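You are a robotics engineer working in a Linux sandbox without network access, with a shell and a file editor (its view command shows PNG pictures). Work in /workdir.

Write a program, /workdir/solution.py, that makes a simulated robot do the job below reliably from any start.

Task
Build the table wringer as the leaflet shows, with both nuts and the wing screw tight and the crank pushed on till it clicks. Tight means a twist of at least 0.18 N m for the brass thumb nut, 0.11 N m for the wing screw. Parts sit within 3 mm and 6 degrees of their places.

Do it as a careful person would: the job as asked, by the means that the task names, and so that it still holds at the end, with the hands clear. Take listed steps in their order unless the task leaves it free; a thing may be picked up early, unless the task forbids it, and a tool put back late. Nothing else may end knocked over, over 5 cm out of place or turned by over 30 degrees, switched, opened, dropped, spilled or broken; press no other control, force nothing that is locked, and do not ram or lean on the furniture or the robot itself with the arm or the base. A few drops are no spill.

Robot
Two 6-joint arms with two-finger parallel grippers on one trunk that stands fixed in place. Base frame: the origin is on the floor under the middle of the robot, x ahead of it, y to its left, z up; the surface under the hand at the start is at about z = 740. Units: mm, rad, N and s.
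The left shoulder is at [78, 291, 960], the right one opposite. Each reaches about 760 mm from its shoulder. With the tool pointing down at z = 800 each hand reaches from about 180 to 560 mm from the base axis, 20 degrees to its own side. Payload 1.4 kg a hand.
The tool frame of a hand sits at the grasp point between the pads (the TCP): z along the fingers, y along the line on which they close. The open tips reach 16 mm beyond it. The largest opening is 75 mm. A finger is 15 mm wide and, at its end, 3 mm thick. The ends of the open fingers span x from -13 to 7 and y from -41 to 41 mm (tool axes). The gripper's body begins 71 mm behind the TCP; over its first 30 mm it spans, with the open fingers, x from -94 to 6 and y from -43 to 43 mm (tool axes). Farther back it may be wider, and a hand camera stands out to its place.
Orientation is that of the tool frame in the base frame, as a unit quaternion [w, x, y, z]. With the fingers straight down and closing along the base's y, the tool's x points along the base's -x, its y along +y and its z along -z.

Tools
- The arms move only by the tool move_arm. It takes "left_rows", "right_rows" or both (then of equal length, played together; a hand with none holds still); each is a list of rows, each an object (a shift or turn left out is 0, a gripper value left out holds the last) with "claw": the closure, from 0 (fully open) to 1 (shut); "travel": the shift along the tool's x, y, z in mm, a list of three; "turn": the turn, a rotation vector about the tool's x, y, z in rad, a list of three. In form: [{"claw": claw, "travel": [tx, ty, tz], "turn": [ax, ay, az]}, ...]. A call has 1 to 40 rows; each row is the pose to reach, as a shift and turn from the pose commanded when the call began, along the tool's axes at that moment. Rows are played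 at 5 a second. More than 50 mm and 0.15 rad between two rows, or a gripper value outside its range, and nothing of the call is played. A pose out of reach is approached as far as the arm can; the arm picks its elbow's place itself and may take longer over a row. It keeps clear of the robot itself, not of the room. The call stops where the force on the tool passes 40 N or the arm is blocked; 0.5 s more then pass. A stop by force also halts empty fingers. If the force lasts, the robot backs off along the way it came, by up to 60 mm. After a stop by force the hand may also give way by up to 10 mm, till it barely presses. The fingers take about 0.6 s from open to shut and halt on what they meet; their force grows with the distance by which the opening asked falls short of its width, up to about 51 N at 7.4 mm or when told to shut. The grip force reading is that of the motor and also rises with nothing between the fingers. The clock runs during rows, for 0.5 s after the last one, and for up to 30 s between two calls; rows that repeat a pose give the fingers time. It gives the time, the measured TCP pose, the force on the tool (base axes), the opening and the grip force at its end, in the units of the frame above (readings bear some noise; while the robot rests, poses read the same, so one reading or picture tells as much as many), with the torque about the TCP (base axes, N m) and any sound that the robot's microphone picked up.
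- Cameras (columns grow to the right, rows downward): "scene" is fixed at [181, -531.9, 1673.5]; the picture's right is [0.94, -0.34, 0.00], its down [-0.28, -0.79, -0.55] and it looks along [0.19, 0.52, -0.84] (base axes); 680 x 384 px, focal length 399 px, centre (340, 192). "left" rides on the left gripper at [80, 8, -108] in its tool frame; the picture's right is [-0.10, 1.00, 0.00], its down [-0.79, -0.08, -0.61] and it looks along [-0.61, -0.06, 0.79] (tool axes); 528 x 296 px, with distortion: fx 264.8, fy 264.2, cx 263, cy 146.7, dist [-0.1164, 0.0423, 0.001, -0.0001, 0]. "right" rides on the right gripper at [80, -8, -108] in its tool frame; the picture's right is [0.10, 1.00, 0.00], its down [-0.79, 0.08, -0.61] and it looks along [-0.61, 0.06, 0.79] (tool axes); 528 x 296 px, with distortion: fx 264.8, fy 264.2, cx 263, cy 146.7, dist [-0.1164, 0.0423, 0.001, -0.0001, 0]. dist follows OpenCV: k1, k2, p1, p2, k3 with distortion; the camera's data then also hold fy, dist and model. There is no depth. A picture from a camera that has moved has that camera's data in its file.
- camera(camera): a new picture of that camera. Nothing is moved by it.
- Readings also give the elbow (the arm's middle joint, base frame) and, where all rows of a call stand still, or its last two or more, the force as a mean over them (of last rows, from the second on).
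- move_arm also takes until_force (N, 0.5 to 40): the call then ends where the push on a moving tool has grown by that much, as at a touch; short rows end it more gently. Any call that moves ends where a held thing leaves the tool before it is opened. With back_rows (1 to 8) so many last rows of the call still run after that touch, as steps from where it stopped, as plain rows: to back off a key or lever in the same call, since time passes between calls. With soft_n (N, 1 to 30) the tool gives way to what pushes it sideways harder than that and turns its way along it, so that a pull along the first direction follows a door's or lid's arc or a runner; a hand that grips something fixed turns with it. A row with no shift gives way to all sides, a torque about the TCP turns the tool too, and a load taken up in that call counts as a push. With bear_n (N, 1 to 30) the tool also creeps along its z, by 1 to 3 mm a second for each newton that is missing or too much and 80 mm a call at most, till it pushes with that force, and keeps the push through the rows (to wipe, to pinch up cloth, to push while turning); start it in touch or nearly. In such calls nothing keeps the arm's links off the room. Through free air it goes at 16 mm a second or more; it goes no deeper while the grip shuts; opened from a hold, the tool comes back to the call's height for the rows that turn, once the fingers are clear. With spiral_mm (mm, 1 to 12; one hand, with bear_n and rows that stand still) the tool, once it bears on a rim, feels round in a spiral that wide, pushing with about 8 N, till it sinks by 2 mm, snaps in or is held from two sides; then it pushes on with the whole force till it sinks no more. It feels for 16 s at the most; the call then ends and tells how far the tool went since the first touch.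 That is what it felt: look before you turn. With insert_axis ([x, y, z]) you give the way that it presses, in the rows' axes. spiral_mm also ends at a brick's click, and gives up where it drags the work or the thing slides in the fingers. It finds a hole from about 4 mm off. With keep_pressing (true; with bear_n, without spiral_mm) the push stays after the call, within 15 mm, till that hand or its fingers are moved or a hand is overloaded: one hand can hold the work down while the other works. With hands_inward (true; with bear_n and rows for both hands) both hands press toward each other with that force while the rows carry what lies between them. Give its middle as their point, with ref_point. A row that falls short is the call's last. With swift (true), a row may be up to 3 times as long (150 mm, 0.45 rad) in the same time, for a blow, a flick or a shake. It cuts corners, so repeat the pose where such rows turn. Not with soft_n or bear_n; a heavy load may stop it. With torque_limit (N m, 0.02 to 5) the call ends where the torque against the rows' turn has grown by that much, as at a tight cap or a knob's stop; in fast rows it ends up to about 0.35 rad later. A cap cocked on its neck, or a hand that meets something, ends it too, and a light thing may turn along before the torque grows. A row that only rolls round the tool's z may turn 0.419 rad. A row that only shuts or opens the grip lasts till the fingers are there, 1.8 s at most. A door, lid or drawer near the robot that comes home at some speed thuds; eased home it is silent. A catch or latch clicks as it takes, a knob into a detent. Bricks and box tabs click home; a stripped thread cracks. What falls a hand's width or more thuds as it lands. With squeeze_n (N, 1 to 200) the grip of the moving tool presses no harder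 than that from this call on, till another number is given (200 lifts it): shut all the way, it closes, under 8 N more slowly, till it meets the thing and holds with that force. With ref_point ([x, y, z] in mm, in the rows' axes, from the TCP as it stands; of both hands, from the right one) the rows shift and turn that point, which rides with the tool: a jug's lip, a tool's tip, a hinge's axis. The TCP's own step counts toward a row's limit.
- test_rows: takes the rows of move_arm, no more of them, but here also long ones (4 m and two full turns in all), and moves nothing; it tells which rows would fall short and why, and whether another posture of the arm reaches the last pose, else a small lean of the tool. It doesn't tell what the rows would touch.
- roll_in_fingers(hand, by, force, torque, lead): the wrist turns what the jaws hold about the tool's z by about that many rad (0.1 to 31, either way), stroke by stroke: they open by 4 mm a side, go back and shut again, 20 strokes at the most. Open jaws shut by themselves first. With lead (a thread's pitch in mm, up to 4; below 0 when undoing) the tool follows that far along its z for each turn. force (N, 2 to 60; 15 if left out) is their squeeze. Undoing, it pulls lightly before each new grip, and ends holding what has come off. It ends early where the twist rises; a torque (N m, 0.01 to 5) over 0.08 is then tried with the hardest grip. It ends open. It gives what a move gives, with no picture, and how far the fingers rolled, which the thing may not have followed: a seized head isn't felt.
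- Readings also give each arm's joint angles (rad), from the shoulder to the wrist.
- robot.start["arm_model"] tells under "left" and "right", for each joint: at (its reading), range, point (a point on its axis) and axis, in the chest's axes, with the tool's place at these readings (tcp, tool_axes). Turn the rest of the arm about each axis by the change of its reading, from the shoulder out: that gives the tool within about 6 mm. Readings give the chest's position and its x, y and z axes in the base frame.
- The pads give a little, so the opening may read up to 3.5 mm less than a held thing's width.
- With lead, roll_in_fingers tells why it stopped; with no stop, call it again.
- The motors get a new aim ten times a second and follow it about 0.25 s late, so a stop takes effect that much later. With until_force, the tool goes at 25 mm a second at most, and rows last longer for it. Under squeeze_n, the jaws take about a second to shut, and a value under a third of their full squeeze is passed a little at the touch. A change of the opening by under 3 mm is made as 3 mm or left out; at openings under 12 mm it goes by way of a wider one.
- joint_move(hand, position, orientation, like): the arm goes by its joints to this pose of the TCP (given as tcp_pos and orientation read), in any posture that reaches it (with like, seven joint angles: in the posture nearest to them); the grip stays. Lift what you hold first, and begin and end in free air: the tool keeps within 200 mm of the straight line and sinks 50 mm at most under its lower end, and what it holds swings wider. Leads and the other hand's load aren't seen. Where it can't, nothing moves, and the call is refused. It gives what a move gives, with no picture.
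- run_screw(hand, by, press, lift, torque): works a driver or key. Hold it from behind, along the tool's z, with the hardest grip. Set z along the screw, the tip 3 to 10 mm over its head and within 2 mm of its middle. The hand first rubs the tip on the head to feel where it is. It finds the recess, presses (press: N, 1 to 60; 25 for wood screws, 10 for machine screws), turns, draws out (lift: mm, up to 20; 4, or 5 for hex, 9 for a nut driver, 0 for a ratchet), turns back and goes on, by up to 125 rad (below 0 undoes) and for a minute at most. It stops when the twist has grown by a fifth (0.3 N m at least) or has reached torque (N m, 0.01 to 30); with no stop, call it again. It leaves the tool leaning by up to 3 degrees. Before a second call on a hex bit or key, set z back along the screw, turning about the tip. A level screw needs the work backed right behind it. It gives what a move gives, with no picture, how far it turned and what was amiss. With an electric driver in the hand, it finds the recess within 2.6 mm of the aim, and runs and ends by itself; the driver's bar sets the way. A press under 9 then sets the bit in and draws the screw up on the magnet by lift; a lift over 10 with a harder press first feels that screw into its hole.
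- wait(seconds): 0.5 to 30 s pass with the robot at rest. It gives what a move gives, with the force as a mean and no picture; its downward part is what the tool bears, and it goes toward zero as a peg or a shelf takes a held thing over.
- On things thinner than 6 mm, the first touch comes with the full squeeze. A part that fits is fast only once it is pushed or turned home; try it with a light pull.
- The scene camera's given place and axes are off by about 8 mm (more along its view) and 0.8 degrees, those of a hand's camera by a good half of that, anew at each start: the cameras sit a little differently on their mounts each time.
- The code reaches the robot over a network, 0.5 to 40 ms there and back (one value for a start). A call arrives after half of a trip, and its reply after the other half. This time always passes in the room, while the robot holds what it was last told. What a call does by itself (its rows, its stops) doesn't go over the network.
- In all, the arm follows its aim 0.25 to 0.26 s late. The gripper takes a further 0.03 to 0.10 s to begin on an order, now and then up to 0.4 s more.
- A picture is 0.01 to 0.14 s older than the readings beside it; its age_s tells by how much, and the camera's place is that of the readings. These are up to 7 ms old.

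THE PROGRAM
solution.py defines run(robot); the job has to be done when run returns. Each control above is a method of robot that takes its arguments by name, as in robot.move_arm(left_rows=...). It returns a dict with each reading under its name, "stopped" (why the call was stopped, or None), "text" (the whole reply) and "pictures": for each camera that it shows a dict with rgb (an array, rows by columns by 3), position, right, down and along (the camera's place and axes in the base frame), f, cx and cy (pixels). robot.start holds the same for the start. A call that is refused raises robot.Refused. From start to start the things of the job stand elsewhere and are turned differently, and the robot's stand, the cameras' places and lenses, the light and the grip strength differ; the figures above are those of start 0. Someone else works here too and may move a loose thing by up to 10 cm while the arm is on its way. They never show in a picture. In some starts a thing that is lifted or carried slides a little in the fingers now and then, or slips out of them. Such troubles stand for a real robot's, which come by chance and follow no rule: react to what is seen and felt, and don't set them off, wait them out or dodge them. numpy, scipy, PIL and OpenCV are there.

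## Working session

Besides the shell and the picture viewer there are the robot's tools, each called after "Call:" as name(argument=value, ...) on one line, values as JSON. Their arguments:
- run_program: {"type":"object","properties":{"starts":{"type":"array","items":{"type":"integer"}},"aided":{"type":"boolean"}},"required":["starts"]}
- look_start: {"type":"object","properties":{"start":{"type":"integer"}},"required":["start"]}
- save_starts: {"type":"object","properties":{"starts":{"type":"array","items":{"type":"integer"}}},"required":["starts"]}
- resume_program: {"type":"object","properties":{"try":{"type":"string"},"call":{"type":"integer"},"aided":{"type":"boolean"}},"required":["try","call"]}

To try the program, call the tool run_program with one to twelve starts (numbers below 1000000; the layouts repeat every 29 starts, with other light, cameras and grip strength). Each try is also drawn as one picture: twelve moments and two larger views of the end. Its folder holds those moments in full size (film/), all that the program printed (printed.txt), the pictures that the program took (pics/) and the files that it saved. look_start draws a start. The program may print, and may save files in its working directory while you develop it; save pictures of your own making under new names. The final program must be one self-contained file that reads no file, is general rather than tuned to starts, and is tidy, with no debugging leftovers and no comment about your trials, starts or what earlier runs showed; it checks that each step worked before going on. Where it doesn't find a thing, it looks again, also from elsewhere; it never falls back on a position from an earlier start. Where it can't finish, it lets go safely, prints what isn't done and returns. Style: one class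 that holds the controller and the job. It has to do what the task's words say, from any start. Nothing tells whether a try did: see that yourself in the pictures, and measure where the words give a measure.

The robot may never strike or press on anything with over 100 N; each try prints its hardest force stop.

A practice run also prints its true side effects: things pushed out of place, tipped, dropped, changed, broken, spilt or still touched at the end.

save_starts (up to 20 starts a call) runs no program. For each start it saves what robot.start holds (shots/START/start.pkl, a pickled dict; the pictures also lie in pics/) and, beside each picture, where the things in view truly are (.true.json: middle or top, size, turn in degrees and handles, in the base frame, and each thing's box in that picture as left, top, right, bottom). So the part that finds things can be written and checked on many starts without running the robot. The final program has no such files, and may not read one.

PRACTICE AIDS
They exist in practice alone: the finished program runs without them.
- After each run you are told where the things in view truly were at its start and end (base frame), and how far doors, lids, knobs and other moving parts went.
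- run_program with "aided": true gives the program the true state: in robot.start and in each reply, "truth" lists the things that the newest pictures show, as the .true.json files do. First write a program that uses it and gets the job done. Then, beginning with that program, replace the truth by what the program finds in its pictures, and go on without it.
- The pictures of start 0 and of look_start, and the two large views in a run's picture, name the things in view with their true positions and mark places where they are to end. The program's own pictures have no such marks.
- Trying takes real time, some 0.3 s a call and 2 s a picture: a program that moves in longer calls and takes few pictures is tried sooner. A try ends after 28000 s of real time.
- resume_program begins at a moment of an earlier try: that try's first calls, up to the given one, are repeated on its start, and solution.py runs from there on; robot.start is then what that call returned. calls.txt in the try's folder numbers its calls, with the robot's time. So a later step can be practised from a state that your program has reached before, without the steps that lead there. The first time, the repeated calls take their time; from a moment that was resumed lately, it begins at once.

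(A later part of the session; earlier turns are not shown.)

```bash
cd /workdir; cat src/n_job.py
```

```text
    # -- putting parts in -----------------------------------------------------------------------

    def bring(self, thing, goal):
        """Picks a thing up with a grip that suits its goal, if need be by way of other places."""
        for _ in range(8):
            if not self.handy(thing):
                thing.lost = not thing.seat
                raise Setback(f"the {thing.kind} is out of reach")
            if not thing.seat and self.pick_cost(thing) > POOR and self.rough_hold(thing):
                self.tug(thing)
                continue
            leg = self.plan(thing, goal)[0]
            self.pick(thing, leg)
            if leg.end is goal:
                return leg
            self.set_down(thing, leg.end, leg.end.poses[leg.last])
        raise Setback(f"the {thing.kind} does not get nearer to its place")

    def seat_tool(self, leg, mm):
        """The tool's pose that holds a leg's part at a distance from its seat."""
        return (self.frame.pose @ shift(mm * leg.spot.axis + leg.aside) @ leg.spot.pose @ leg.turn
                @ inv(leg.thing.held))

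    def offset(self, leg):
        """The way from the seat to the held part, in the frame's axes."""
        return (inv(self.frame.pose) @ self.tool(leg.hand) @ leg.thing.held - leg.spot.pose)[:3, 3]

    def level(self, leg):
        return self.offset(leg) @ leg.spot.axis

    def advance(self, leg, way, steer=False, step=4, **options):
        """Shifts a part along the frame's axes; the order keeps its lead on the lagging arm.

        Steering also makes up for what the part is off the line into its seat."""
        hand, tool, held = leg.hand, self.tool(leg.hand), leg.thing.held
        motion = shift(self.frame.pose[:3, :3] @ way)
        if steer:
            part, goal = tool @ held, self.seat_tool(leg, self.level(leg)) @ held
            turn = spin("z", 0.6 * yaw_of(goal @ inv(part)) * (leg.thing.model.radius > 70))
            motion = motion @ shift(0.8 * (goal - part)[:3, 3]) @ about(part[:3, 3], turn)
        here, there = self.aim(hand, np.array([tool, motion @ tool]))
        order = there @ inv(here) @ self.order[hand]
        return self.play(hand, self.line(self.order[hand], [order], step), hold=1, **options)

    def creep(self, leg, axis, mm, steer_above=np.inf, free_above=np.inf):
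        """Leads a part down an axis in small steps, to a level; tells whether it got there."""
        levels, step = [self.offset(leg) @ axis], 2.5 if axis[2] else 4.5
        while levels[-1] > mm + 1:
            self.advance(leg, -min(step, levels[-1] - mm + step - 2) * axis, levels[-1] > steer_above)
            levels.append(self.offset(leg) @ axis)
            push = self.reply[leg.hand + "_force"] @ self.frame.pose[:3, :3] @ axis
            patience = 6 if levels[-1] > free_above else 3
            stuck = len(levels) >= patience and levels[-patience] - levels[-1] < 1.5
            if levels[-1] > mm + 1 and (push > 16 or stuck):
                return False
        return True

    def feel(self, leg, mm):
        """Feels round with a part that has caught; tells whether it then got down to a level."""
        hand, axis = leg.hand, leg.spot.axis
        self.relax(hand)
        way = -axis @ self.frame.pose[:3, :3].T @ self.tool(hand)[:3, :3]
        if self.play(hand, [self.order[hand]], hold=0, bear_n=7, spiral_mm=5, insert_axis=way.tolist()):
            self.order[hand] = self.reading(hand)
            self.advance(leg, -6 * axis, step=1.5, until_force=3)
            self.order[hand] = self.reading(hand)
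        self.shake(hand, 0.4 * DEG)
        return self.level(leg) < mm + 1

    def centre(self, leg):
        """Finds the middle of a roller's play between the cheeks by feel; its ends are out of sight."""
        along, ends = np.array([1.0, 0, 0]), []
        self.advance(leg, (leg.spot.touches[0] - 15 - self.level(leg)) * leg.spot.axis)
        for side, mm in ((1, 7), (-1, 19)):
            self.advance(leg, side * mm * along)
            self.creep(leg, -side * along, -18)
            ends.append(self.offset(leg)[0])
        tool, thing = self.tool(leg.hand), leg.thing
        if ends[0] - ends[1] < 22:
            thing.held = thing.gripped = (inv(tool) @ shift(-np.mean(ends) * self.frame.pose[:3, 0])
                                          @ tool @ thing.held)
        self.advance(leg, 12 * along)

    def line_up(self, leg):
        """Looks at the part and the frame together."""
        pic = self.look(leg.hand)
        self.anchor(pic)
        fit = self.check_load(leg.hand, pic)
        if fit.share < 0.4 and fit.count > 40 and self.level(leg) > leg.spot.touches[0]:
            raise Setback(f"the {leg.thing.kind} can't be made out in the fingers")
        slid = untwist(leg.thing.held @ leg.thing.grip)
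        if norm(slid[:3]) + 40 * norm(slid[3:]) > 6 and not self.feasible(
                leg.hand, np.array([self.seat_tool(leg, mm) for mm in (self.level(leg), leg.drop)]), 0.02):
            raise Setback(f"the {leg.thing.kind} has slid in the fingers")

    def lead_in(self, leg):
        """Leads a part past each point at which it may catch; tells whether it got to its seat."""
        spot, end, seen = leg.spot, leg.drop or leg.spot.rest - 1, np.inf
        touches = [touch for touch in spot.touches if touch > end]
        for touch in touches + [end]:
            last, mm = touch == end, max(touch - 6, end)
            if last:
                leg.aside = spot.bias
            way = self.level(leg) - touch - (5 if last else 9)
            count = int(np.ceil((way - 2) / 20))
            clear = all(self.advance(leg, -way / count * spot.axis, True, 6, until_force=22)
                        for _ in range(count))
            if clear and touch < seen - 40 and not last:
                seen = touch
                self.line_up(leg)
            limits = (-np.inf, np.inf) if last else (touch + 1, touch + 2)
            if not (clear and self.creep(leg, spot.axis, mm, *limits)):
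                if leg.drop and self.level(leg) < min(spot.touches) - 12:
                    break
                if not leg.drop and self.level(leg) < spot.rest + 4.5:
                    break
                if not self.feel(leg, max(mm, end + 4)):
                    return False
            if "roller" in spot.kind and touch == touches[0]:
                self.centre(leg)
        if self.level(leg) < leg.drop - 5 and leg.drop:
            self.advance(leg, (leg.drop - self.level(leg)) * spot.axis, True)
        return True

    def insert(self, thing, leg, spot):
        """Brings a part into its seat, trying a little aside where it catches, and lets go of it."""
        leg.thing, leg.spot, leg.aside = thing, spot, np.zeros(3)
        leg.turn = inv(leg.end.pose) @ leg.end.ends[leg.last]
        leg.drop = norm((leg.end.poses - leg.end.ends)[leg.last][:3, 3])
        hovers = np.array([self.seat_tool(leg, spot.free + more) for more in (24, 12, 0)])
        self.travel(leg.hand, next((T for T in hovers if self.feasible(leg.hand, T[None], 0.06)), hovers[-1]))
        self.settle(leg.hand)
        try:
            self.line_up(leg)
            self.advance(leg, np.zeros(3), True)
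            for aside in ASIDES:
                leg.aside = (2.5 if "roller" in spot.kind else 1) * np.dot(aside, np.eye(3)[spot.axis == 0])
                if self.lead_in(leg):
                    if spot.kind == "crank":
                        self.relax(leg.hand)
                    pose = self.frame.pose @ shift(spot.rest * spot.axis + leg.aside) @ spot.pose @ (
                        np.eye(4) if spot.kind == "crank" else leg.turn)
                    self.let_go(leg.hand, pose, leg.end.slack)
                    return self.attach(thing, spot, pose)
                self.advance(leg, (spot.touches[0] + 14 - self.level(leg)) * spot.axis, step=6)
                self.settle(leg.hand)
                self.advance(leg, (spot.touches[0] + 12 - self.level(leg)) * spot.axis, True)
            raise Setback(f"the {thing.kind} does not go in")
        except Setback:
            if thing.hand:
                self.mishaps[leg.hand].append(self.seat_tool(leg, leg.drop))
                self.advance(leg, (spot.free - self.level(leg)) * spot.axis, step=8)
            raise

    def gauge(self, pic, thing, heights):
        """The way from a part's seat to the part, trying some heights; None if it does not show."""
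        self.anchor(pic)
        back, others = inv(self.eye(pic)), self.occluders(pic, thing)
        axis = self.frame.pose[:3, :3] @ thing.seat.axis
        turns = np.arange(-45, 45, 5) * DEG if thing.kind == "screw" else 0
        x, y, z, turn = grid((-1.5, 0, 1.5), (-1.5, 0, 1.5), np.arange(-4, 4.1), turns)
        spread, best = np.diag([1.0] * 3 + [(1 / thing.model.radius) ** 2] * 3) + thing.model.slack, (0.6, None)
        for k, height in enumerate(heights):
            T = back @ shift((height - self.height(thing)) * axis) @ thing.pose
            fit = seek(pic, thing.model, T, shift(x, y, z) @ spin("z", turn), spread, others)
            if fit.count >= 12:
                best = max(best, (fit.share - 0.1 * (k > 0), fit), key=lambda b: b[0])
            if best[0] > 0.75:
                break
        if best[1] is None:
            return None
        pose = inv(back) @ best[1].T
        offset = (inv(self.frame.pose) @ pose - thing.seat.pose)[:3, 3]
        thing.pose = (shift((offset @ thing.seat.axis - self.height(thing)) * axis) @ thing.pose
                      @ spin("z", yaw_of(inv(thing.pose) @ pose) * (thing.kind == "screw")))
        return offset

    def inspect(self, thing, hand):
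        """Tells whether a part sits in its place; a doubt is settled by views from elsewhere."""
        spot, verdicts = thing.seat, []
        heights = np.r_[spot.rest, np.arange(spot.rest + 8, spot.touches[0] + 4, 8)]
        points = apply(thing.pose, thing.model.points)
        for view in range(4):
            offset = self.gauge(self.look_at(points) if view else self.look(hand), thing, heights)
            if offset is not None:
                verdicts.append(offset @ spot.axis < spot.rest + 6 and (
                    thing.kind != "pan" or norm(offset[:2]) < 2.4))
                if verdicts[-1] or len(verdicts) > 1:
                    return verdicts[-1]
        if verdicts:
            return False
        thing.lost = True
        self.search(4)
        thing.lost = False
        return bool(thing.seat)

    def turning(self, thing, spot):
        """The hand, the grip and the range of angles with which a nut or screw is best turned."""
        thread, choices = THREADS[thing.kind], []
        angles = np.arange(144) * 5 * DEG
        for hand, tilt in product(HANDS, (0, 10, 20, 30)):
            grip = grips([(0, 0, thread.height)], (0,), (tilt,), 0, (thread.depth,)).poses[0]
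            tools = self.frame.pose @ spot.pose @ spin("z", angles[:72]) @ grip
            good = self.reach(hand, np.stack([tools, shift(0, 0, spot.rest) @ tools])).min(0) > 0.07
            if good.any():
                good[good] = self.clearance(hand, tools[good], thread.opening, [thing], alone=True) > 4
                runs = np.flatnonzero(np.r_[True, ~np.tile(good, 2), True]) - 1
                k = np.diff(runs).argmax()
                low, high = angles[runs[k] + 1], angles[runs[k + 1] - 1]
                arc = min(high - low, np.pi)
                arc -= (arc + 1e-6) % thread.sector - 1e-6
                choices.append(Record(hand=hand, grip=grip, arc=arc, low=(low + high - arc) / 2,
                                      merit=arc / DEG - tilt))
        best = max(choices, key=lambda choice: choice.merit, default=None)
        return best if best and best.arc > 85 * DEG else None

    def tighten(self, thing, spot):
        """Turns a nut or screw down, stroke by stroke, till it resists with the twist asked for."""
        thread, way = THREADS[thing.kind], self.turning(thing, spot)
        if way is None:
            raise Setback(f"no hand can turn the {thing.kind}")
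        hand, high = way.hand, way.low + way.arc + 0.05

        def tools(angles):
            at = shift(thing.pose[:3, 3]) @ spin("z", yaw_of(self.frame.pose) + angles)
            return at @ way.grip

        def arc(a, b, step):
            return self.aim(hand, tools(np.linspace(a, b, int(abs(b - a) / step) + 2)[1:]))

        def first_angle():
            return high - (high - yaw_of(inv(self.frame.pose) @ thing.pose)) % thread.sector

        lifts = np.array([35, 25, 15, 8])
        lift = lifts[np.argmax(self.reach(hand, self.backed(tools(high), lifts[:, None])) > 0.03)]
        self.travel(hand, self.backed(tools(high), lift), thread.opening)
        self.settle(hand)
        self.gauge(self.look(hand), thing, [self.height(thing)])
        self.approach(hand, tools(high), 2, 1, 8)
        angle, friction = high, []
        for stroke in range(int((self.height(thing) + 6) / PITCH * 2 * np.pi / way.arc)):
            if stroke % 5 == 4:
                self.gauge(self.look(hand), thing, [self.height(thing)])
            start = first_angle()
            self.play(hand, arc(angle, start, 0.26), hold=1, swift=True)
            self.set_fingers(hand, 0, squeeze_n=30)
            step = 0.13 if self.height(thing) > 2 else 0.08
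            free = self.play(hand, arc(start, way.low, step), hold=0, torque_limit=0.15)
            angle = way.low
            if free:
                friction.append(self.reply[hand + "_torque"][2])
            else:
                angle = yaw_of(self.tool(hand) @ inv(tools(angle))) + angle
                angle = way.low + wrap(angle - way.low - way.arc / 2) + way.arc / 2
            enough, twists = np.clip(np.median(friction + [0.1]), 0.05, 0.2) + thread.twist, [0]
            while min(twists[-2:]) < enough and angle > way.low - 0.1 and not free:
                angle -= 0.05
                self.move(hand, tools(angle), hold=1)
                twists.append(self.reply[hand + "_torque"][2])
            self.set_fingers(hand, thread.opening, squeeze_n=200)
            sunk = min(PITCH * (start - angle) / 2 / np.pi, max(self.height(thing), 0))
            thing.pose = shift(0, 0, -sunk) @ thing.pose @ spin("z", angle - start)
            if min(twists[-2:]) >= enough:
                self.move(hand, self.backed(tools(angle), lift), 8)
                return
        self.move(hand, self.backed(tools(angle), lift), 8)
        raise Setback(f"the {thing.kind} does not get tight")

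    def pushing(self, crank, spot):
        """The best way to push on the crank's hub, as a leg; None if there is none."""
        tools, axis = self.frame.pose @ spot.pose @ PUSHES.poses, self.frame.pose[:3, 0]
        ways, best = shift(np.outer((-2, 30, -45), axis))[:, None] @ tools, (np.inf, None)
        for hand in HANDS:
            margin = self.reach(hand, ways).min(0)
            for k in np.argsort(np.where(margin > 0.04, PUSHES.costs + 2 * np.maximum(
                    1 - margin / 0.25, 0) ** 2, np.inf))[:min((margin > 0.04).sum(), 60)]:
                gap = self.clearance(hand, ways[:2, k], 0, [crank] + self.all_of("wooden roller"), alone=True)
                cost = PUSHES.costs[k] + 2 * max(1 - margin[k] / 0.25, 0) ** 2 + 3 * max(
                    1 - gap.min() / 15, 0) ** 2
                if gap.min() > 4 and cost < best[0]:
                    best = cost, Record(hand=hand, spot=spot, aside=np.zeros(3), turn=np.eye(4), cost=cost,
                                        thing=Record(held=inv(PUSHES.poses[k]), model=crank.model))
        return best[1]

    def click_home(self, crank, spot):
        """Pushes the crank, which hangs loosely on its shaft, along the shaft till it clicks."""
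        leg = self.pushing(crank, spot)
        if leg is None:
            raise Setback("no hand can push the crank home")
        self.travel(leg.hand, self.seat_tool(leg, 30), 0)
        self.settle(leg.hand)
        self.anchor(self.look(leg.hand))
        for _ in range(28):
            if (not self.advance(leg, -4 * spot.axis, True, 3) or self.clicked or self.level(leg) < -14
                    or self.reply[leg.hand + "_force"] @ self.frame.pose[:3, 0] > 33):
                break
        self.move(leg.hand, self.seat_tool(leg, 30), 8)
        crank.sits = self.inspect(crank, leg.hand)
        if not (crank.sits and self.clicked):
            raise Setback("the crank does not click home")

    def height(self, thing):
        """How far a part in the frame is known to be from its seat."""
        return apply(inv(self.frame.pose), thing.pose[:3, 3]) @ thing.seat.axis - (
            thing.seat.pose[:3, 3] @ thing.seat.axis)

    def install(self, spot):
        """Brings one part to its seat, and sees to it that it sits there."""
        thing = next((thing for thing in self.things if thing.seat is spot), None)
        if thing is None or not (thing.sits or np.isinf(self.pick_cost(thing))):
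            thing = thing or min((t for t in self.all_of(spot.kind) if not t.seat), key=self.pick_cost)
            leg, self.clicked = self.bring(thing, self.seating(spot)), False
            self.insert(thing, leg, spot)
            thing.sits = spot.kind == "crank" or self.inspect(thing, leg.hand)
            if not thing.sits:
                raise Setback(f"the {thing.kind} does not sit in its place")
            if not spot.rest and spot.kind != "crank":
                thing.pose = shift(0, 0, -self.height(thing)) @ thing.pose
        if spot.kind in THREADS:
            self.tighten(thing, spot)
        elif spot.kind == "crank" and not self.clicked:
            self.click_home(thing, spot)

    # -- the job --------------------------------------------------------------------------------

    def search(self, tries):
        """Looks for the things that have fallen or were moved, beginning where they were last."""
        lost = [thing.pose[:3, 3] for thing in self.things if thing.lost]
        if any(map(self.missing, GROUPS)):
            away = norm(CELLS[:, None, :2] - np.array(lost)[:, :2]).min(1) if lost else abs(CELLS[:, 1]) / 8
            self.comb(np.exp(-(away / 110) ** 2) + 0.03 * np.exp(-(away / 350) ** 2), [], tries)

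    def recover(self):
        """Puts back what a hand holds, and finds what is lost."""
        for thing in filter(None, self.load.values()):
            self.put_back(thing)
        self.search(12)
        lacking = [kind for group in GROUPS for kind in self.missing(group)]
        if lacking:
            raise Setback("not found: " + ", ".join(lacking))
        self.tell_ends(*self.all_of("wooden roller"))

    def persist(self, action, *arguments, tries=5):
        """Does a step; after a setback it puts things in order and begins the step anew."""
        for attempt in range(1, tries + 1):
            try:
                self.recover()
                return action(*arguments)
            except Setback as setback:
                print(f"Setback: {setback}.")
                if attempt == tries:
                    raise

    def release(self, hand):
        """Puts back what a hand holds; failing that, lowers it on to whatever is under it."""
        try:
            self.put_back(self.load[hand])
        except Setback:
            if self.load[hand]:
                self.move(hand, shift(0, 0, TABLE - self.tool(hand)[2, 3]) @ self.tool(hand), 5, until_force=15)
                self.let_go(hand, self.tool(hand) @ self.load[hand].held, 10)

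    def withdraw(self):
        """Sets down what the hands hold, and takes them out of the way."""
        for hand in sorted(HANDS, key=lambda hand: not self.load[hand]):
            try:
                if self.load[hand]:
                    self.release(hand)
                self.go(hand, PARKED[hand])
            except Setback as setback:
                print(f"The {hand} hand stays where it is: {setback}.")

    def work(self):
        """Does the job, or tells what is left of it."""
        spots = [spot for step in STEPS for spot in step]
        try:
            self.learn_cameras()
            self.survey()
            self.persist(self.place_frame)
            while spots:
                self.persist(self.install, spots[0])
                spots.pop(0)
            print("The wringer is built.")
        except Exception as trouble:
            print(f"Stopped, as {trouble}. Not done: " + ", ".join(spot.kind for spot in spots) + ".")
        self.withdraw()
```

```bash
cd /workdir; cat src/l_hands.py src/j_plan.py
```

```text
    # -- picking up and putting down ------------------------------------------------------------

    def approach(self, hand, target, tolerance=1.2, tries=3, step=4.0):
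        """Goes slowly to a pose, and makes up for what the readings say is missing."""
        if not self.move(hand, target, step, hold=1):
            raise Setback(f"the {hand} hand was stopped: {self.reply['stopped']}")
        for _ in range(tries):
            miss = target[:3, 3] - self.tool(hand)[:3, 3]
            if norm(miss) < tolerance:
                break
            self.play(hand, [shift(0.6 * miss * min(1, 4 / norm(miss))) @ self.order[hand]], hold=1)

    def pick(self, thing, leg):
        hand, width = leg.hand, GRIPS[thing.kind].width
        turn = inv(leg.start.pose) @ leg.start.poses[leg.first]

        def target():
            return thing.pose @ turn @ leg.grip

        openings = np.minimum(width + np.array([24, 17, 10, 7]), OPEN)
        room = [self.clearance(hand, np.array([target(), self.backed(target(), 20)]), w, [thing]).min()
                for w in openings]
        opening = openings[np.argmax(np.minimum(room, 5))]
        self.travel(hand, self.backed(target(), 40), opening)
        self.find_again(thing, hand)
        self.move(hand, self.backed(target(), 16), 12, hold=0)
        self.approach(hand, target(), 1.8, 2)
        self.set_fingers(hand, 0)
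        if not width - 4.5 < self.width(hand) < width + 2.5:
            self.set_fingers(hand, opening)
            self.move(hand, self.backed(target(), 40), 10)
            self.doubt(thing, 12, 0.15)
            self.mishaps[hand].append(target())
            raise Setback(f"the grip on the {thing.kind} missed")
        held = inv(self.tool(hand)) @ thing.pose @ turn
        slip = untwist(held @ leg.grip) * (1, 0, 1, 0, 1, 0)
        thing.held = thing.gripped = twist(slip) @ inv(leg.grip)
        if not thing.seat:
            thing.home = self.resting(thing, thing.pose)
        thing.hand, thing.seat, thing.grip, self.load[hand] = hand, None, leg.grip, thing
        self.move(hand, shift(leg.start.way[1:]) @ target(), [8] + [20] * (len(leg.start.way) - 2))
        self.check_load(hand, self.look(hand))

    def tug(self, thing):
        """Brings a thing that has no proper grip to a better place, by a rough hold."""
        hand, tool = self.rough_hold(thing)
        opening, pressed, grip = TUGS[thing.kind].width, thing.kind in FLAT_THINGS, inv(thing.pose) @ tool
        lift = 60 if thing.model.radius < 70 else 0
        way = self.tug_way(thing, hand, tool, lift)
        self.travel(hand, self.backed(tool, 35), opening)
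        self.find_again(thing, hand)
        tool = thing.pose @ grip
        self.move(hand, self.backed(tool, 14), 12, hold=0)
        self.approach(hand, tool, 1.8, 2)
        if pressed:
            tool = shift(0, 0, -5 - self.clearance(hand, tool[None], opening, alone=True)[0]) @ tool
        else:
            self.set_fingers(hand, 0)
        if self.width(hand) > 0.6 or thing.kind == "pan":
            self.move(hand, shift([(0, 0, lift), way + (0, 0, lift), way]) @ tool, (6, 10, 6))
            thing.pose = shift(way) @ thing.pose
        self.set_fingers(hand, opening)
        self.move(hand, self.backed(self.truly(hand, self.order[hand]), np.array([[15], [70]])), (6, 15))
        thing.lost = True
        self.collect([self.look(hand)])
        self.recover()

    def find_again(self, thing, hand):
        """Measures the thing that a hand is about to take."""
        self.settle(hand)
        self.loosen(thing, 1.5, 1.5 / thing.model.radius)
        if not self.locate(self.look(hand), thing, 0.65, insist=True).good:
            thing.lost = True
            raise Setback(f"the {thing.kind} is not where it was")

    def check_load(self, hand, pic):
        """Finds how the thing sits in the fingers; tells whether it could be made out."""
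        thing, back, others = self.load[hand], inv(self.mount[hand]), self.occluders(pic, self.load[hand])
        J = untwist(inv(thing.gripped) @ twist(1e-4 * np.eye(6)) @ thing.gripped).T / 1e-4
        spread = J @ np.diag(np.array([1.5, 0.3, 1.2, 0.012, 0.04, 0.012]) ** 2) @ J.T + thing.model.slack
        fit = fit_edges(pic, thing.model, back @ thing.gripped, spread, others, back @ thing.held,
                        (5, 3, 2.5))
        for scale in (1, 2):
            if fit.share < 0.85 - 0.1 * scale:
                x, z, turn = grid(np.arange(-9, 9.1, 1.5), np.arange(-4.5, 15.1, 1.5),
                                  np.arange(-15, 15.1, 1.5) * scale / np.clip(thing.model.radius, 40, 60))
                slides = inv(thing.held) @ shift(x, 0, z) @ about((0, 0, 8), spin("y", turn)) @ thing.held
                other = seek(pic, thing.model, back @ thing.held, slides, spread, others)
                if other.share > max(fit.share + 0.15, 0.74):
                    fit, thing.gripped = other, self.mount[hand] @ other.T
        if fit.share > 0.6:
            thing.held = self.mount[hand] @ fit.T
        return fit

    def let_go(self, hand, pose, slack, doubt=(2.0, 0.03)):
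        """Opens the fingers and draws back; the thing is then expected at a pose."""
        thing = self.load[hand]
        self.set_fingers(hand, self.width(hand) + slack + 2)
        thing.pose, thing.hand, self.load[hand] = pose, None, None
        self.doubt(thing, *doubt)
        tool = self.truly(hand, self.order[hand])
        self.move(hand, [self.backed(tool, 14), self.backed(tool, 38)], [6, 15], hold=1)

    def set_down(self, thing, place, pose):
        """Lays a thing down level; one that has turned too far in the fingers, on its lowest edge."""
        hand = thing.hand
        self.travel(hand, shift(place.way[-1]) @ pose @ thing.grip)
        self.settle(hand)
        self.check_load(hand, self.look(hand))
        target = pose @ inv(thing.held)
        if not self.feasible(hand, np.array([target, self.backed(target, 35)]), 0.01):
            target = pose @ thing.grip
            low = [apply(T, thing.model.corners)[:, 2].min() for T in (pose, target @ thing.held)]
            target = shift(0, 0, max(low[0] - low[1], 0)) @ target
        self.move(hand, shift(0, 0, 12) @ target, 12, hold=0)
        self.move(hand, shift(0, 0, -1) @ target, 4, hold=1)
        self.let_go(hand, place.pose, 10, (3, 0.05))
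        self.locate(self.look(hand), thing)

    def feasible(self, hand, tools, margin=0.04):
        """Whether a hand, as it is, can take all of some poses."""
        return (self.reach(hand, tools).min() > margin
                and self.clearance(hand, tools, self.width(hand), alone=True).min() > 0)

    def put_back(self, thing):
        """Sets a thing down where it was taken from, or else on any place that the grip allows."""
        for place in [thing.home] + self.stopovers(thing):
            for pose in place.poses:
                if self.feasible(thing.hand, shift(place.way) @ pose @ thing.grip):
                    return self.set_down(thing, place, pose)
        raise Setback(f"there is no place to put down the {thing.kind}")

    # -- choosing grips, and ways to bring a part from one place to another ---------------------

    @staticmethod
    def resting(thing, pose, cost=0.0):
        """A place from which a thing is lifted, or on which it is set down."""
        poses = pose @ ALIKE.get(thing.kind, HALF_TURNS)
        return Record(pose=pose, poses=poses, ends=poses, cost=cost, costs=np.zeros(len(poses)),
                      way=np.outer((0, 15, 35, 55), (0, 0, 1)), slack=10, allowed=True, finesse=0)

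    def source(self, thing):
        """The place where a thing is now, on the table or in the frame."""
        place = self.resting(thing, thing.pose)
        if thing.seat:
            rise = np.linspace(0, thing.seat.free - self.height(thing), 6)
            place.way, place.slack = np.outer(rise, self.frame.pose[:3, :3] @ thing.seat.axis), 6
        return place

    def seating(self, spot):
        """The place of a part in the frame."""
        pose, axis = self.frame.pose @ spot.pose, self.frame.pose[:3, :3] @ spot.axis
        swings = np.arange(0, 91, 10) * DEG
        turns = {"screw": ANY_TURN, "crank": spin("x", swings)}.get(
            spot.kind, ALIKE.get(spot.kind, HALF_TURNS))
        k, drop = grid(range(len(turns)), spot.drops)
        ends = pose @ turns[k]
        way = np.outer(np.linspace(0, spot.free, int(spot.free / 18) + 2), axis)
        allowed = abs(GRIPS["screw"].tilts) <= 50 if spot.kind == "screw" else True
        return Record(pose=pose, poses=shift(np.outer(drop, axis)) @ ends, ends=ends, cost=0.0,
                      costs=1.8 * swings[k] if spot.kind == "crank" else drop / 30, way=way, slack=6,
                      allowed=allowed, finesse=5)

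    @staticmethod
    def backed(tools, mm):
        """Tool poses drawn back upward, as far as that is square to the fingers' closing."""
        across = tools[..., :3, 1]
        return shift(mm * unit((0, 0, 1) - across * across[..., 2:])) @ tools

    def shunned(self, hand, tools):
        """A cost for tool poses like those at which something has gone wrong before."""
        cost = np.zeros(tools.shape[:-2])
        for tool in self.mishaps[hand]:
            miss = tools - tool
            cost += 3 * np.maximum(1 - norm(miss[..., :3, 3]) / 60 - norm(norm(miss[..., :3, :3])) / 1.2, 0)
        return cost

    def rate(self, thing, place, exact=True):
        """Finds what each grip costs at a place, for each hand, and in which of its poses."""
        grip, kept = GRIPS[thing.kind], (thing.pose, thing.hand)
        thing.pose, thing.hand = place.pose, None
        drop = norm(place.poses[:, :3, 3] - place.ends[:, :3, 3])[:, None]
        share = np.maximum(1 - drop / np.maximum(norm(place.way), 1e-6), 0)
        tools = (shift(share[..., None] * place.way) @ place.poses[:, None])[:, None] @ grip.poses[:, None]
        costs = []
        for hand in HANDS:
            ends = np.stack([tools[:, :, 0], tools[:, :, -1], self.backed(tools[:, :, 0], 35)])
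            q, margin = inverse(hand, self.aim(hand, ends, 1))
            margin, bend = margin.min(0), q[..., 2].min(0) - FOREARM_BEND
            cost = np.where((margin > 0.01) & place.allowed, place.costs[:, None] + grip.costs / 2
                            + 2 * np.maximum(1 - margin / 0.2, 0) ** 2 + POOR * (margin < 0.04)
                            + place.finesse * np.maximum(1 - bend / 0.95, 0) ** 1.5
                            + self.shunned(hand, tools[:, :, 0]), np.inf)
            if exact:
                self.add_clearance(hand, thing, tools, cost, grip.width + place.slack)
            else:
                low = apply(tools[:, :, 0], hand_balls(hand, round(grip.width))[::3, :3])[..., 2].min(-1)
                cost[low < TABLE + 2] = np.inf
            costs.append(cost)
        thing.pose, thing.hand = kept
        place.rated, place.best, place.exact = np.min(costs, 1), np.argmin(costs, 1), exact
        return place

    def add_clearance(self, hand, thing, tools, cost, opening):
        """Adds a cost for lack of room, wherever that may decide between the poses of a grip."""
        done = np.zeros(cost.shape, bool)
        while True:
            best = cost.argmin(0), np.arange(cost.shape[1])
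            todo = ~done[best] & np.isfinite(cost[best])
            if not todo.any():
                return
            pick = best[0][todo], best[1][todo]
            paths = np.concatenate([tools[pick], *(self.backed(tools[pick][:, :1], mm)
                                                   for mm in (15, 35))], 1)
            gap = self.clearance(hand, paths[:, 0], opening, [thing], alone=True)
            gap[self.clearance(hand, paths[:, 0], opening, alone=True) < 1] = -FAR
            clear = gap > -0.5
            if clear.any():
                rest = self.clearance(hand, paths[clear, 1:].reshape(-1, 4, 4), opening, [thing], alone=True)
                gap[clear] = np.minimum(gap[clear], rest.reshape(clear.sum(), -1).min(1))
            cost[pick] += np.where(gap > -0.5, 3 * np.maximum(1 - gap / 7, 0) ** 2 + POOR * (gap < 1.5), np.inf)
            done[pick] = True

    def pick_cost(self, thing):
        return self.rate(thing, self.source(thing)).rated.min()

    def rough_hold(self, thing):
        """The best of the rough holds on a thing, as a hand and a tool pose; None if there is none."""
        holds, best = TUGS.get(thing.kind), (np.inf, None)
        for hand in HANDS if holds else ():
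            tools = thing.pose @ inv(LYING.get(thing.kind, np.eye(4))) @ holds.poses
            margin = self.reach(hand, np.stack([tools, self.backed(tools, 35)])).min(0)
            costs = np.where(margin > 0.01, holds.costs + 4 * np.maximum(1 - margin / 0.15, 0) ** 2, np.inf)
            order = np.argsort(costs)[:np.isfinite(costs).sum()]
            for chunk in np.array_split(order, len(order) // 100 + 1):
                if len(chunk) and costs[chunk[0]] < best[0]:
                    gap = np.min([self.clearance(hand, self.backed(tools[chunk], mm), holds.width, alone=True)
                                  for mm in (0, 15, 35)], 0)
                    cost = costs[chunk] + np.where(gap > 1, 2 * np.maximum(1 - gap / 7, 0) ** 2, np.inf)
                    if cost.min() < best[0]:
                        best = cost.min(), (hand, tools[chunk[cost.argmin()]])
        return best[1]

    def handy(self, thing):
        """Whether a hand can get hold of a thing in some way."""
        return np.isfinite(self.pick_cost(thing)) or self.rough_hold(thing) is not None

    def tug_way(self, thing, hand, tool, lift):
        """The shift along the table that brings a roughly held thing to the best place."""
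        length, heading = grid(np.arange(30, 241, 30), np.arange(24) * 15 * DEG)
        ways = np.c_[length * np.cos(heading), length * np.sin(heading), 0 * length]
        steps = shift(ways[:, None] * np.r_[1:7, 6][:, None] / 6 + np.outer(np.arange(7) < 6, (0, 0, lift)))
        points = apply(thing.pose, skin(thing.kind, 16))
        room = self.gaps(apply(steps, points).reshape(-1, len(points), 3), [thing]).min(1).reshape(-1, 7)
        now = self.gaps(points[None], [thing]).min()
        good = (room.min(1) > min(now - 2, 15)) & (room[:, -1] > 15)
        good &= apply_planes(self.table, apply(steps[:, -1], points)).max(1) < -10
        good &= self.reach(hand, steps @ tool).min(1) > 0.01
        choices, kept = [], thing.pose
        spans = norm(apply(steps[:, -1] @ kept, thing.model.middle)[:, :2] - shoulder(hand)[:2])
        wish = np.maximum(abs(spans - 370) - 90, 0) / 25 + length / 150 - np.minimum(room[:, -1], 45) / 30
        for k in np.argsort(np.where(good, wish, np.inf))[:min(good.sum(), 25)]:
            if self.clearance(hand, steps[k] @ tool, TUGS[thing.kind].width, [thing], alone=True).min() > 1:
                thing.pose = steps[k, -1] @ kept
                choices.append((min(self.pick_cost(thing), 8) + wish[k], k))
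        thing.pose = kept
        if not choices:
            raise Setback(f"there is no room to move the {thing.kind}")
        return ways[min(choices)[1]]

    def free_spots(self, thing, keep_clear=(), room=22, spacing=30):
        """Poses on the table where a thing has room, with the room that it has there."""
        folds = FOLDS.get(thing.kind, 2)
        turns = np.arange(0, 2 * np.pi / folds - 0.01, spacing * DEG) if folds else [0]
        x, y, yaw = grid(np.arange(190, 640, spacing), np.arange(-600, 601, spacing), turns)
        lying = LYING.get(thing.kind, np.eye(4))
        poses = flat(x, y, yaw) @ shift(-apply(lying, thing.model.middle) * (1, 1, 0)) @ lying
        points = apply(lying, skin(thing.kind, 20)) * (1, 1, 0) + (0, 0, 8)
        points = apply(poses @ inv(lying), np.unique(points.round(), axis=0))
        gap = np.minimum(self.gaps(points, [thing]), 10 - apply_planes(self.table, points)).min(1)
        for frames, zone in keep_clear:
            for frame in frames:
                gap = np.minimum(gap, outside(apply(inv(frame), points), zone).min(1) - 5)
        return poses[gap > room], gap[gap > room]

    def perches(self, thing):
        """Places on top of the screw's holder, where a finger can get under a board's edge."""
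        poses = self.all_of("holder")[0].pose @ spin("z", np.arange(4) * 90 * DEG) @ shift(0, 12, 37.5)
        gaps = self.gaps(apply(poses, thing.model.points[::8]), [thing] + self.all_of("holder"))
        return [self.resting(thing, pose, 0.5) for pose in poses[gaps.min(1) > 10]]

    def stopovers(self, thing, room=22, spacing=30):
        """Places on which a thing may be set down to be gripped anew."""
        poses, gap = self.free_spots(thing, (), room, spacing)
        xy = apply(poses, thing.model.middle)[:, :2]
        spans = np.array([norm(xy - shoulder(hand)[:2]) for hand in HANDS])
        places, taken, toll = [], np.zeros(len(poses), bool), 0.5 if self.movable(thing) else POOR / 2
        for wish in (spans.max(0), abs(spans[0] - 330), spans.max(0), abs(spans[1] - 330)) * 3:
            if not taken.all():
                k = np.argmin(np.where(taken, np.inf, wish - 2 * np.minimum(gap, 45)))
                here = (norm(xy - xy[k]) < 1) & ~taken
                places += [self.resting(thing, pose, toll + max(22 - size, 0) / 4)
                           for pose, size in zip(poses[here], gap[here])]
                taken |= norm(xy - xy[k]) < 50
        return places + (self.perches(thing) if thing.kind == "board" else [])

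    def chain(self, thing, places):
        """The cheapest way from the first of some places to the second: its cost and its legs."""
        while True:
            rated = np.array([place.rated.ravel() + place.cost for place in places])
            legs = rated[:, None] + rated + 2
            costs, before = dijkstra(legs.min(-1), indices=0, return_predecessors=True)
            if before[1] < 0:
                return np.inf, []
            chain = [1]
            while chain[0]:
                chain.insert(0, before[chain[0]])
            if all(places[k].exact for k in chain):
                break
            for k in chain:
                if not places[k].exact:
                    self.rate(thing, places[k])
        found = []
        for a, b in zip(chain, chain[1:]):
            side, k = np.unravel_index(legs[a, b].argmin(), places[a].rated.shape)
            found.append(Record(hand=HANDS[side], grip=GRIPS[thing.kind].poses[k], cost=legs[a, b].min(),
                                start=places[a], first=places[a].best[side, k],
                                end=places[b], last=places[b].best[side, k]))
        return costs[1], found

    def plan(self, thing, goal, direct=False):
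        """The legs (hand, grip, from, to) that bring a thing to a place at the least cost."""
        places = [self.rate(thing, self.source(thing)), self.rate(thing, goal)]
        if not np.isfinite(goal.rated).any():
            raise Setback(f"the place of the {thing.kind} is out of reach")
        cost, legs = self.chain(thing, places)
        for enough, room, spacing in () if direct else ((4.6, 22, 30), (2 * POOR, 9, 15)):
            if cost > enough:
                places += [self.rate(thing, place, False) for place in self.stopovers(thing, room, spacing)]
                cost, legs = self.chain(thing, places)
        if not legs:
            raise Setback(f"no grips lead the {thing.kind} to its place")
        return legs
```

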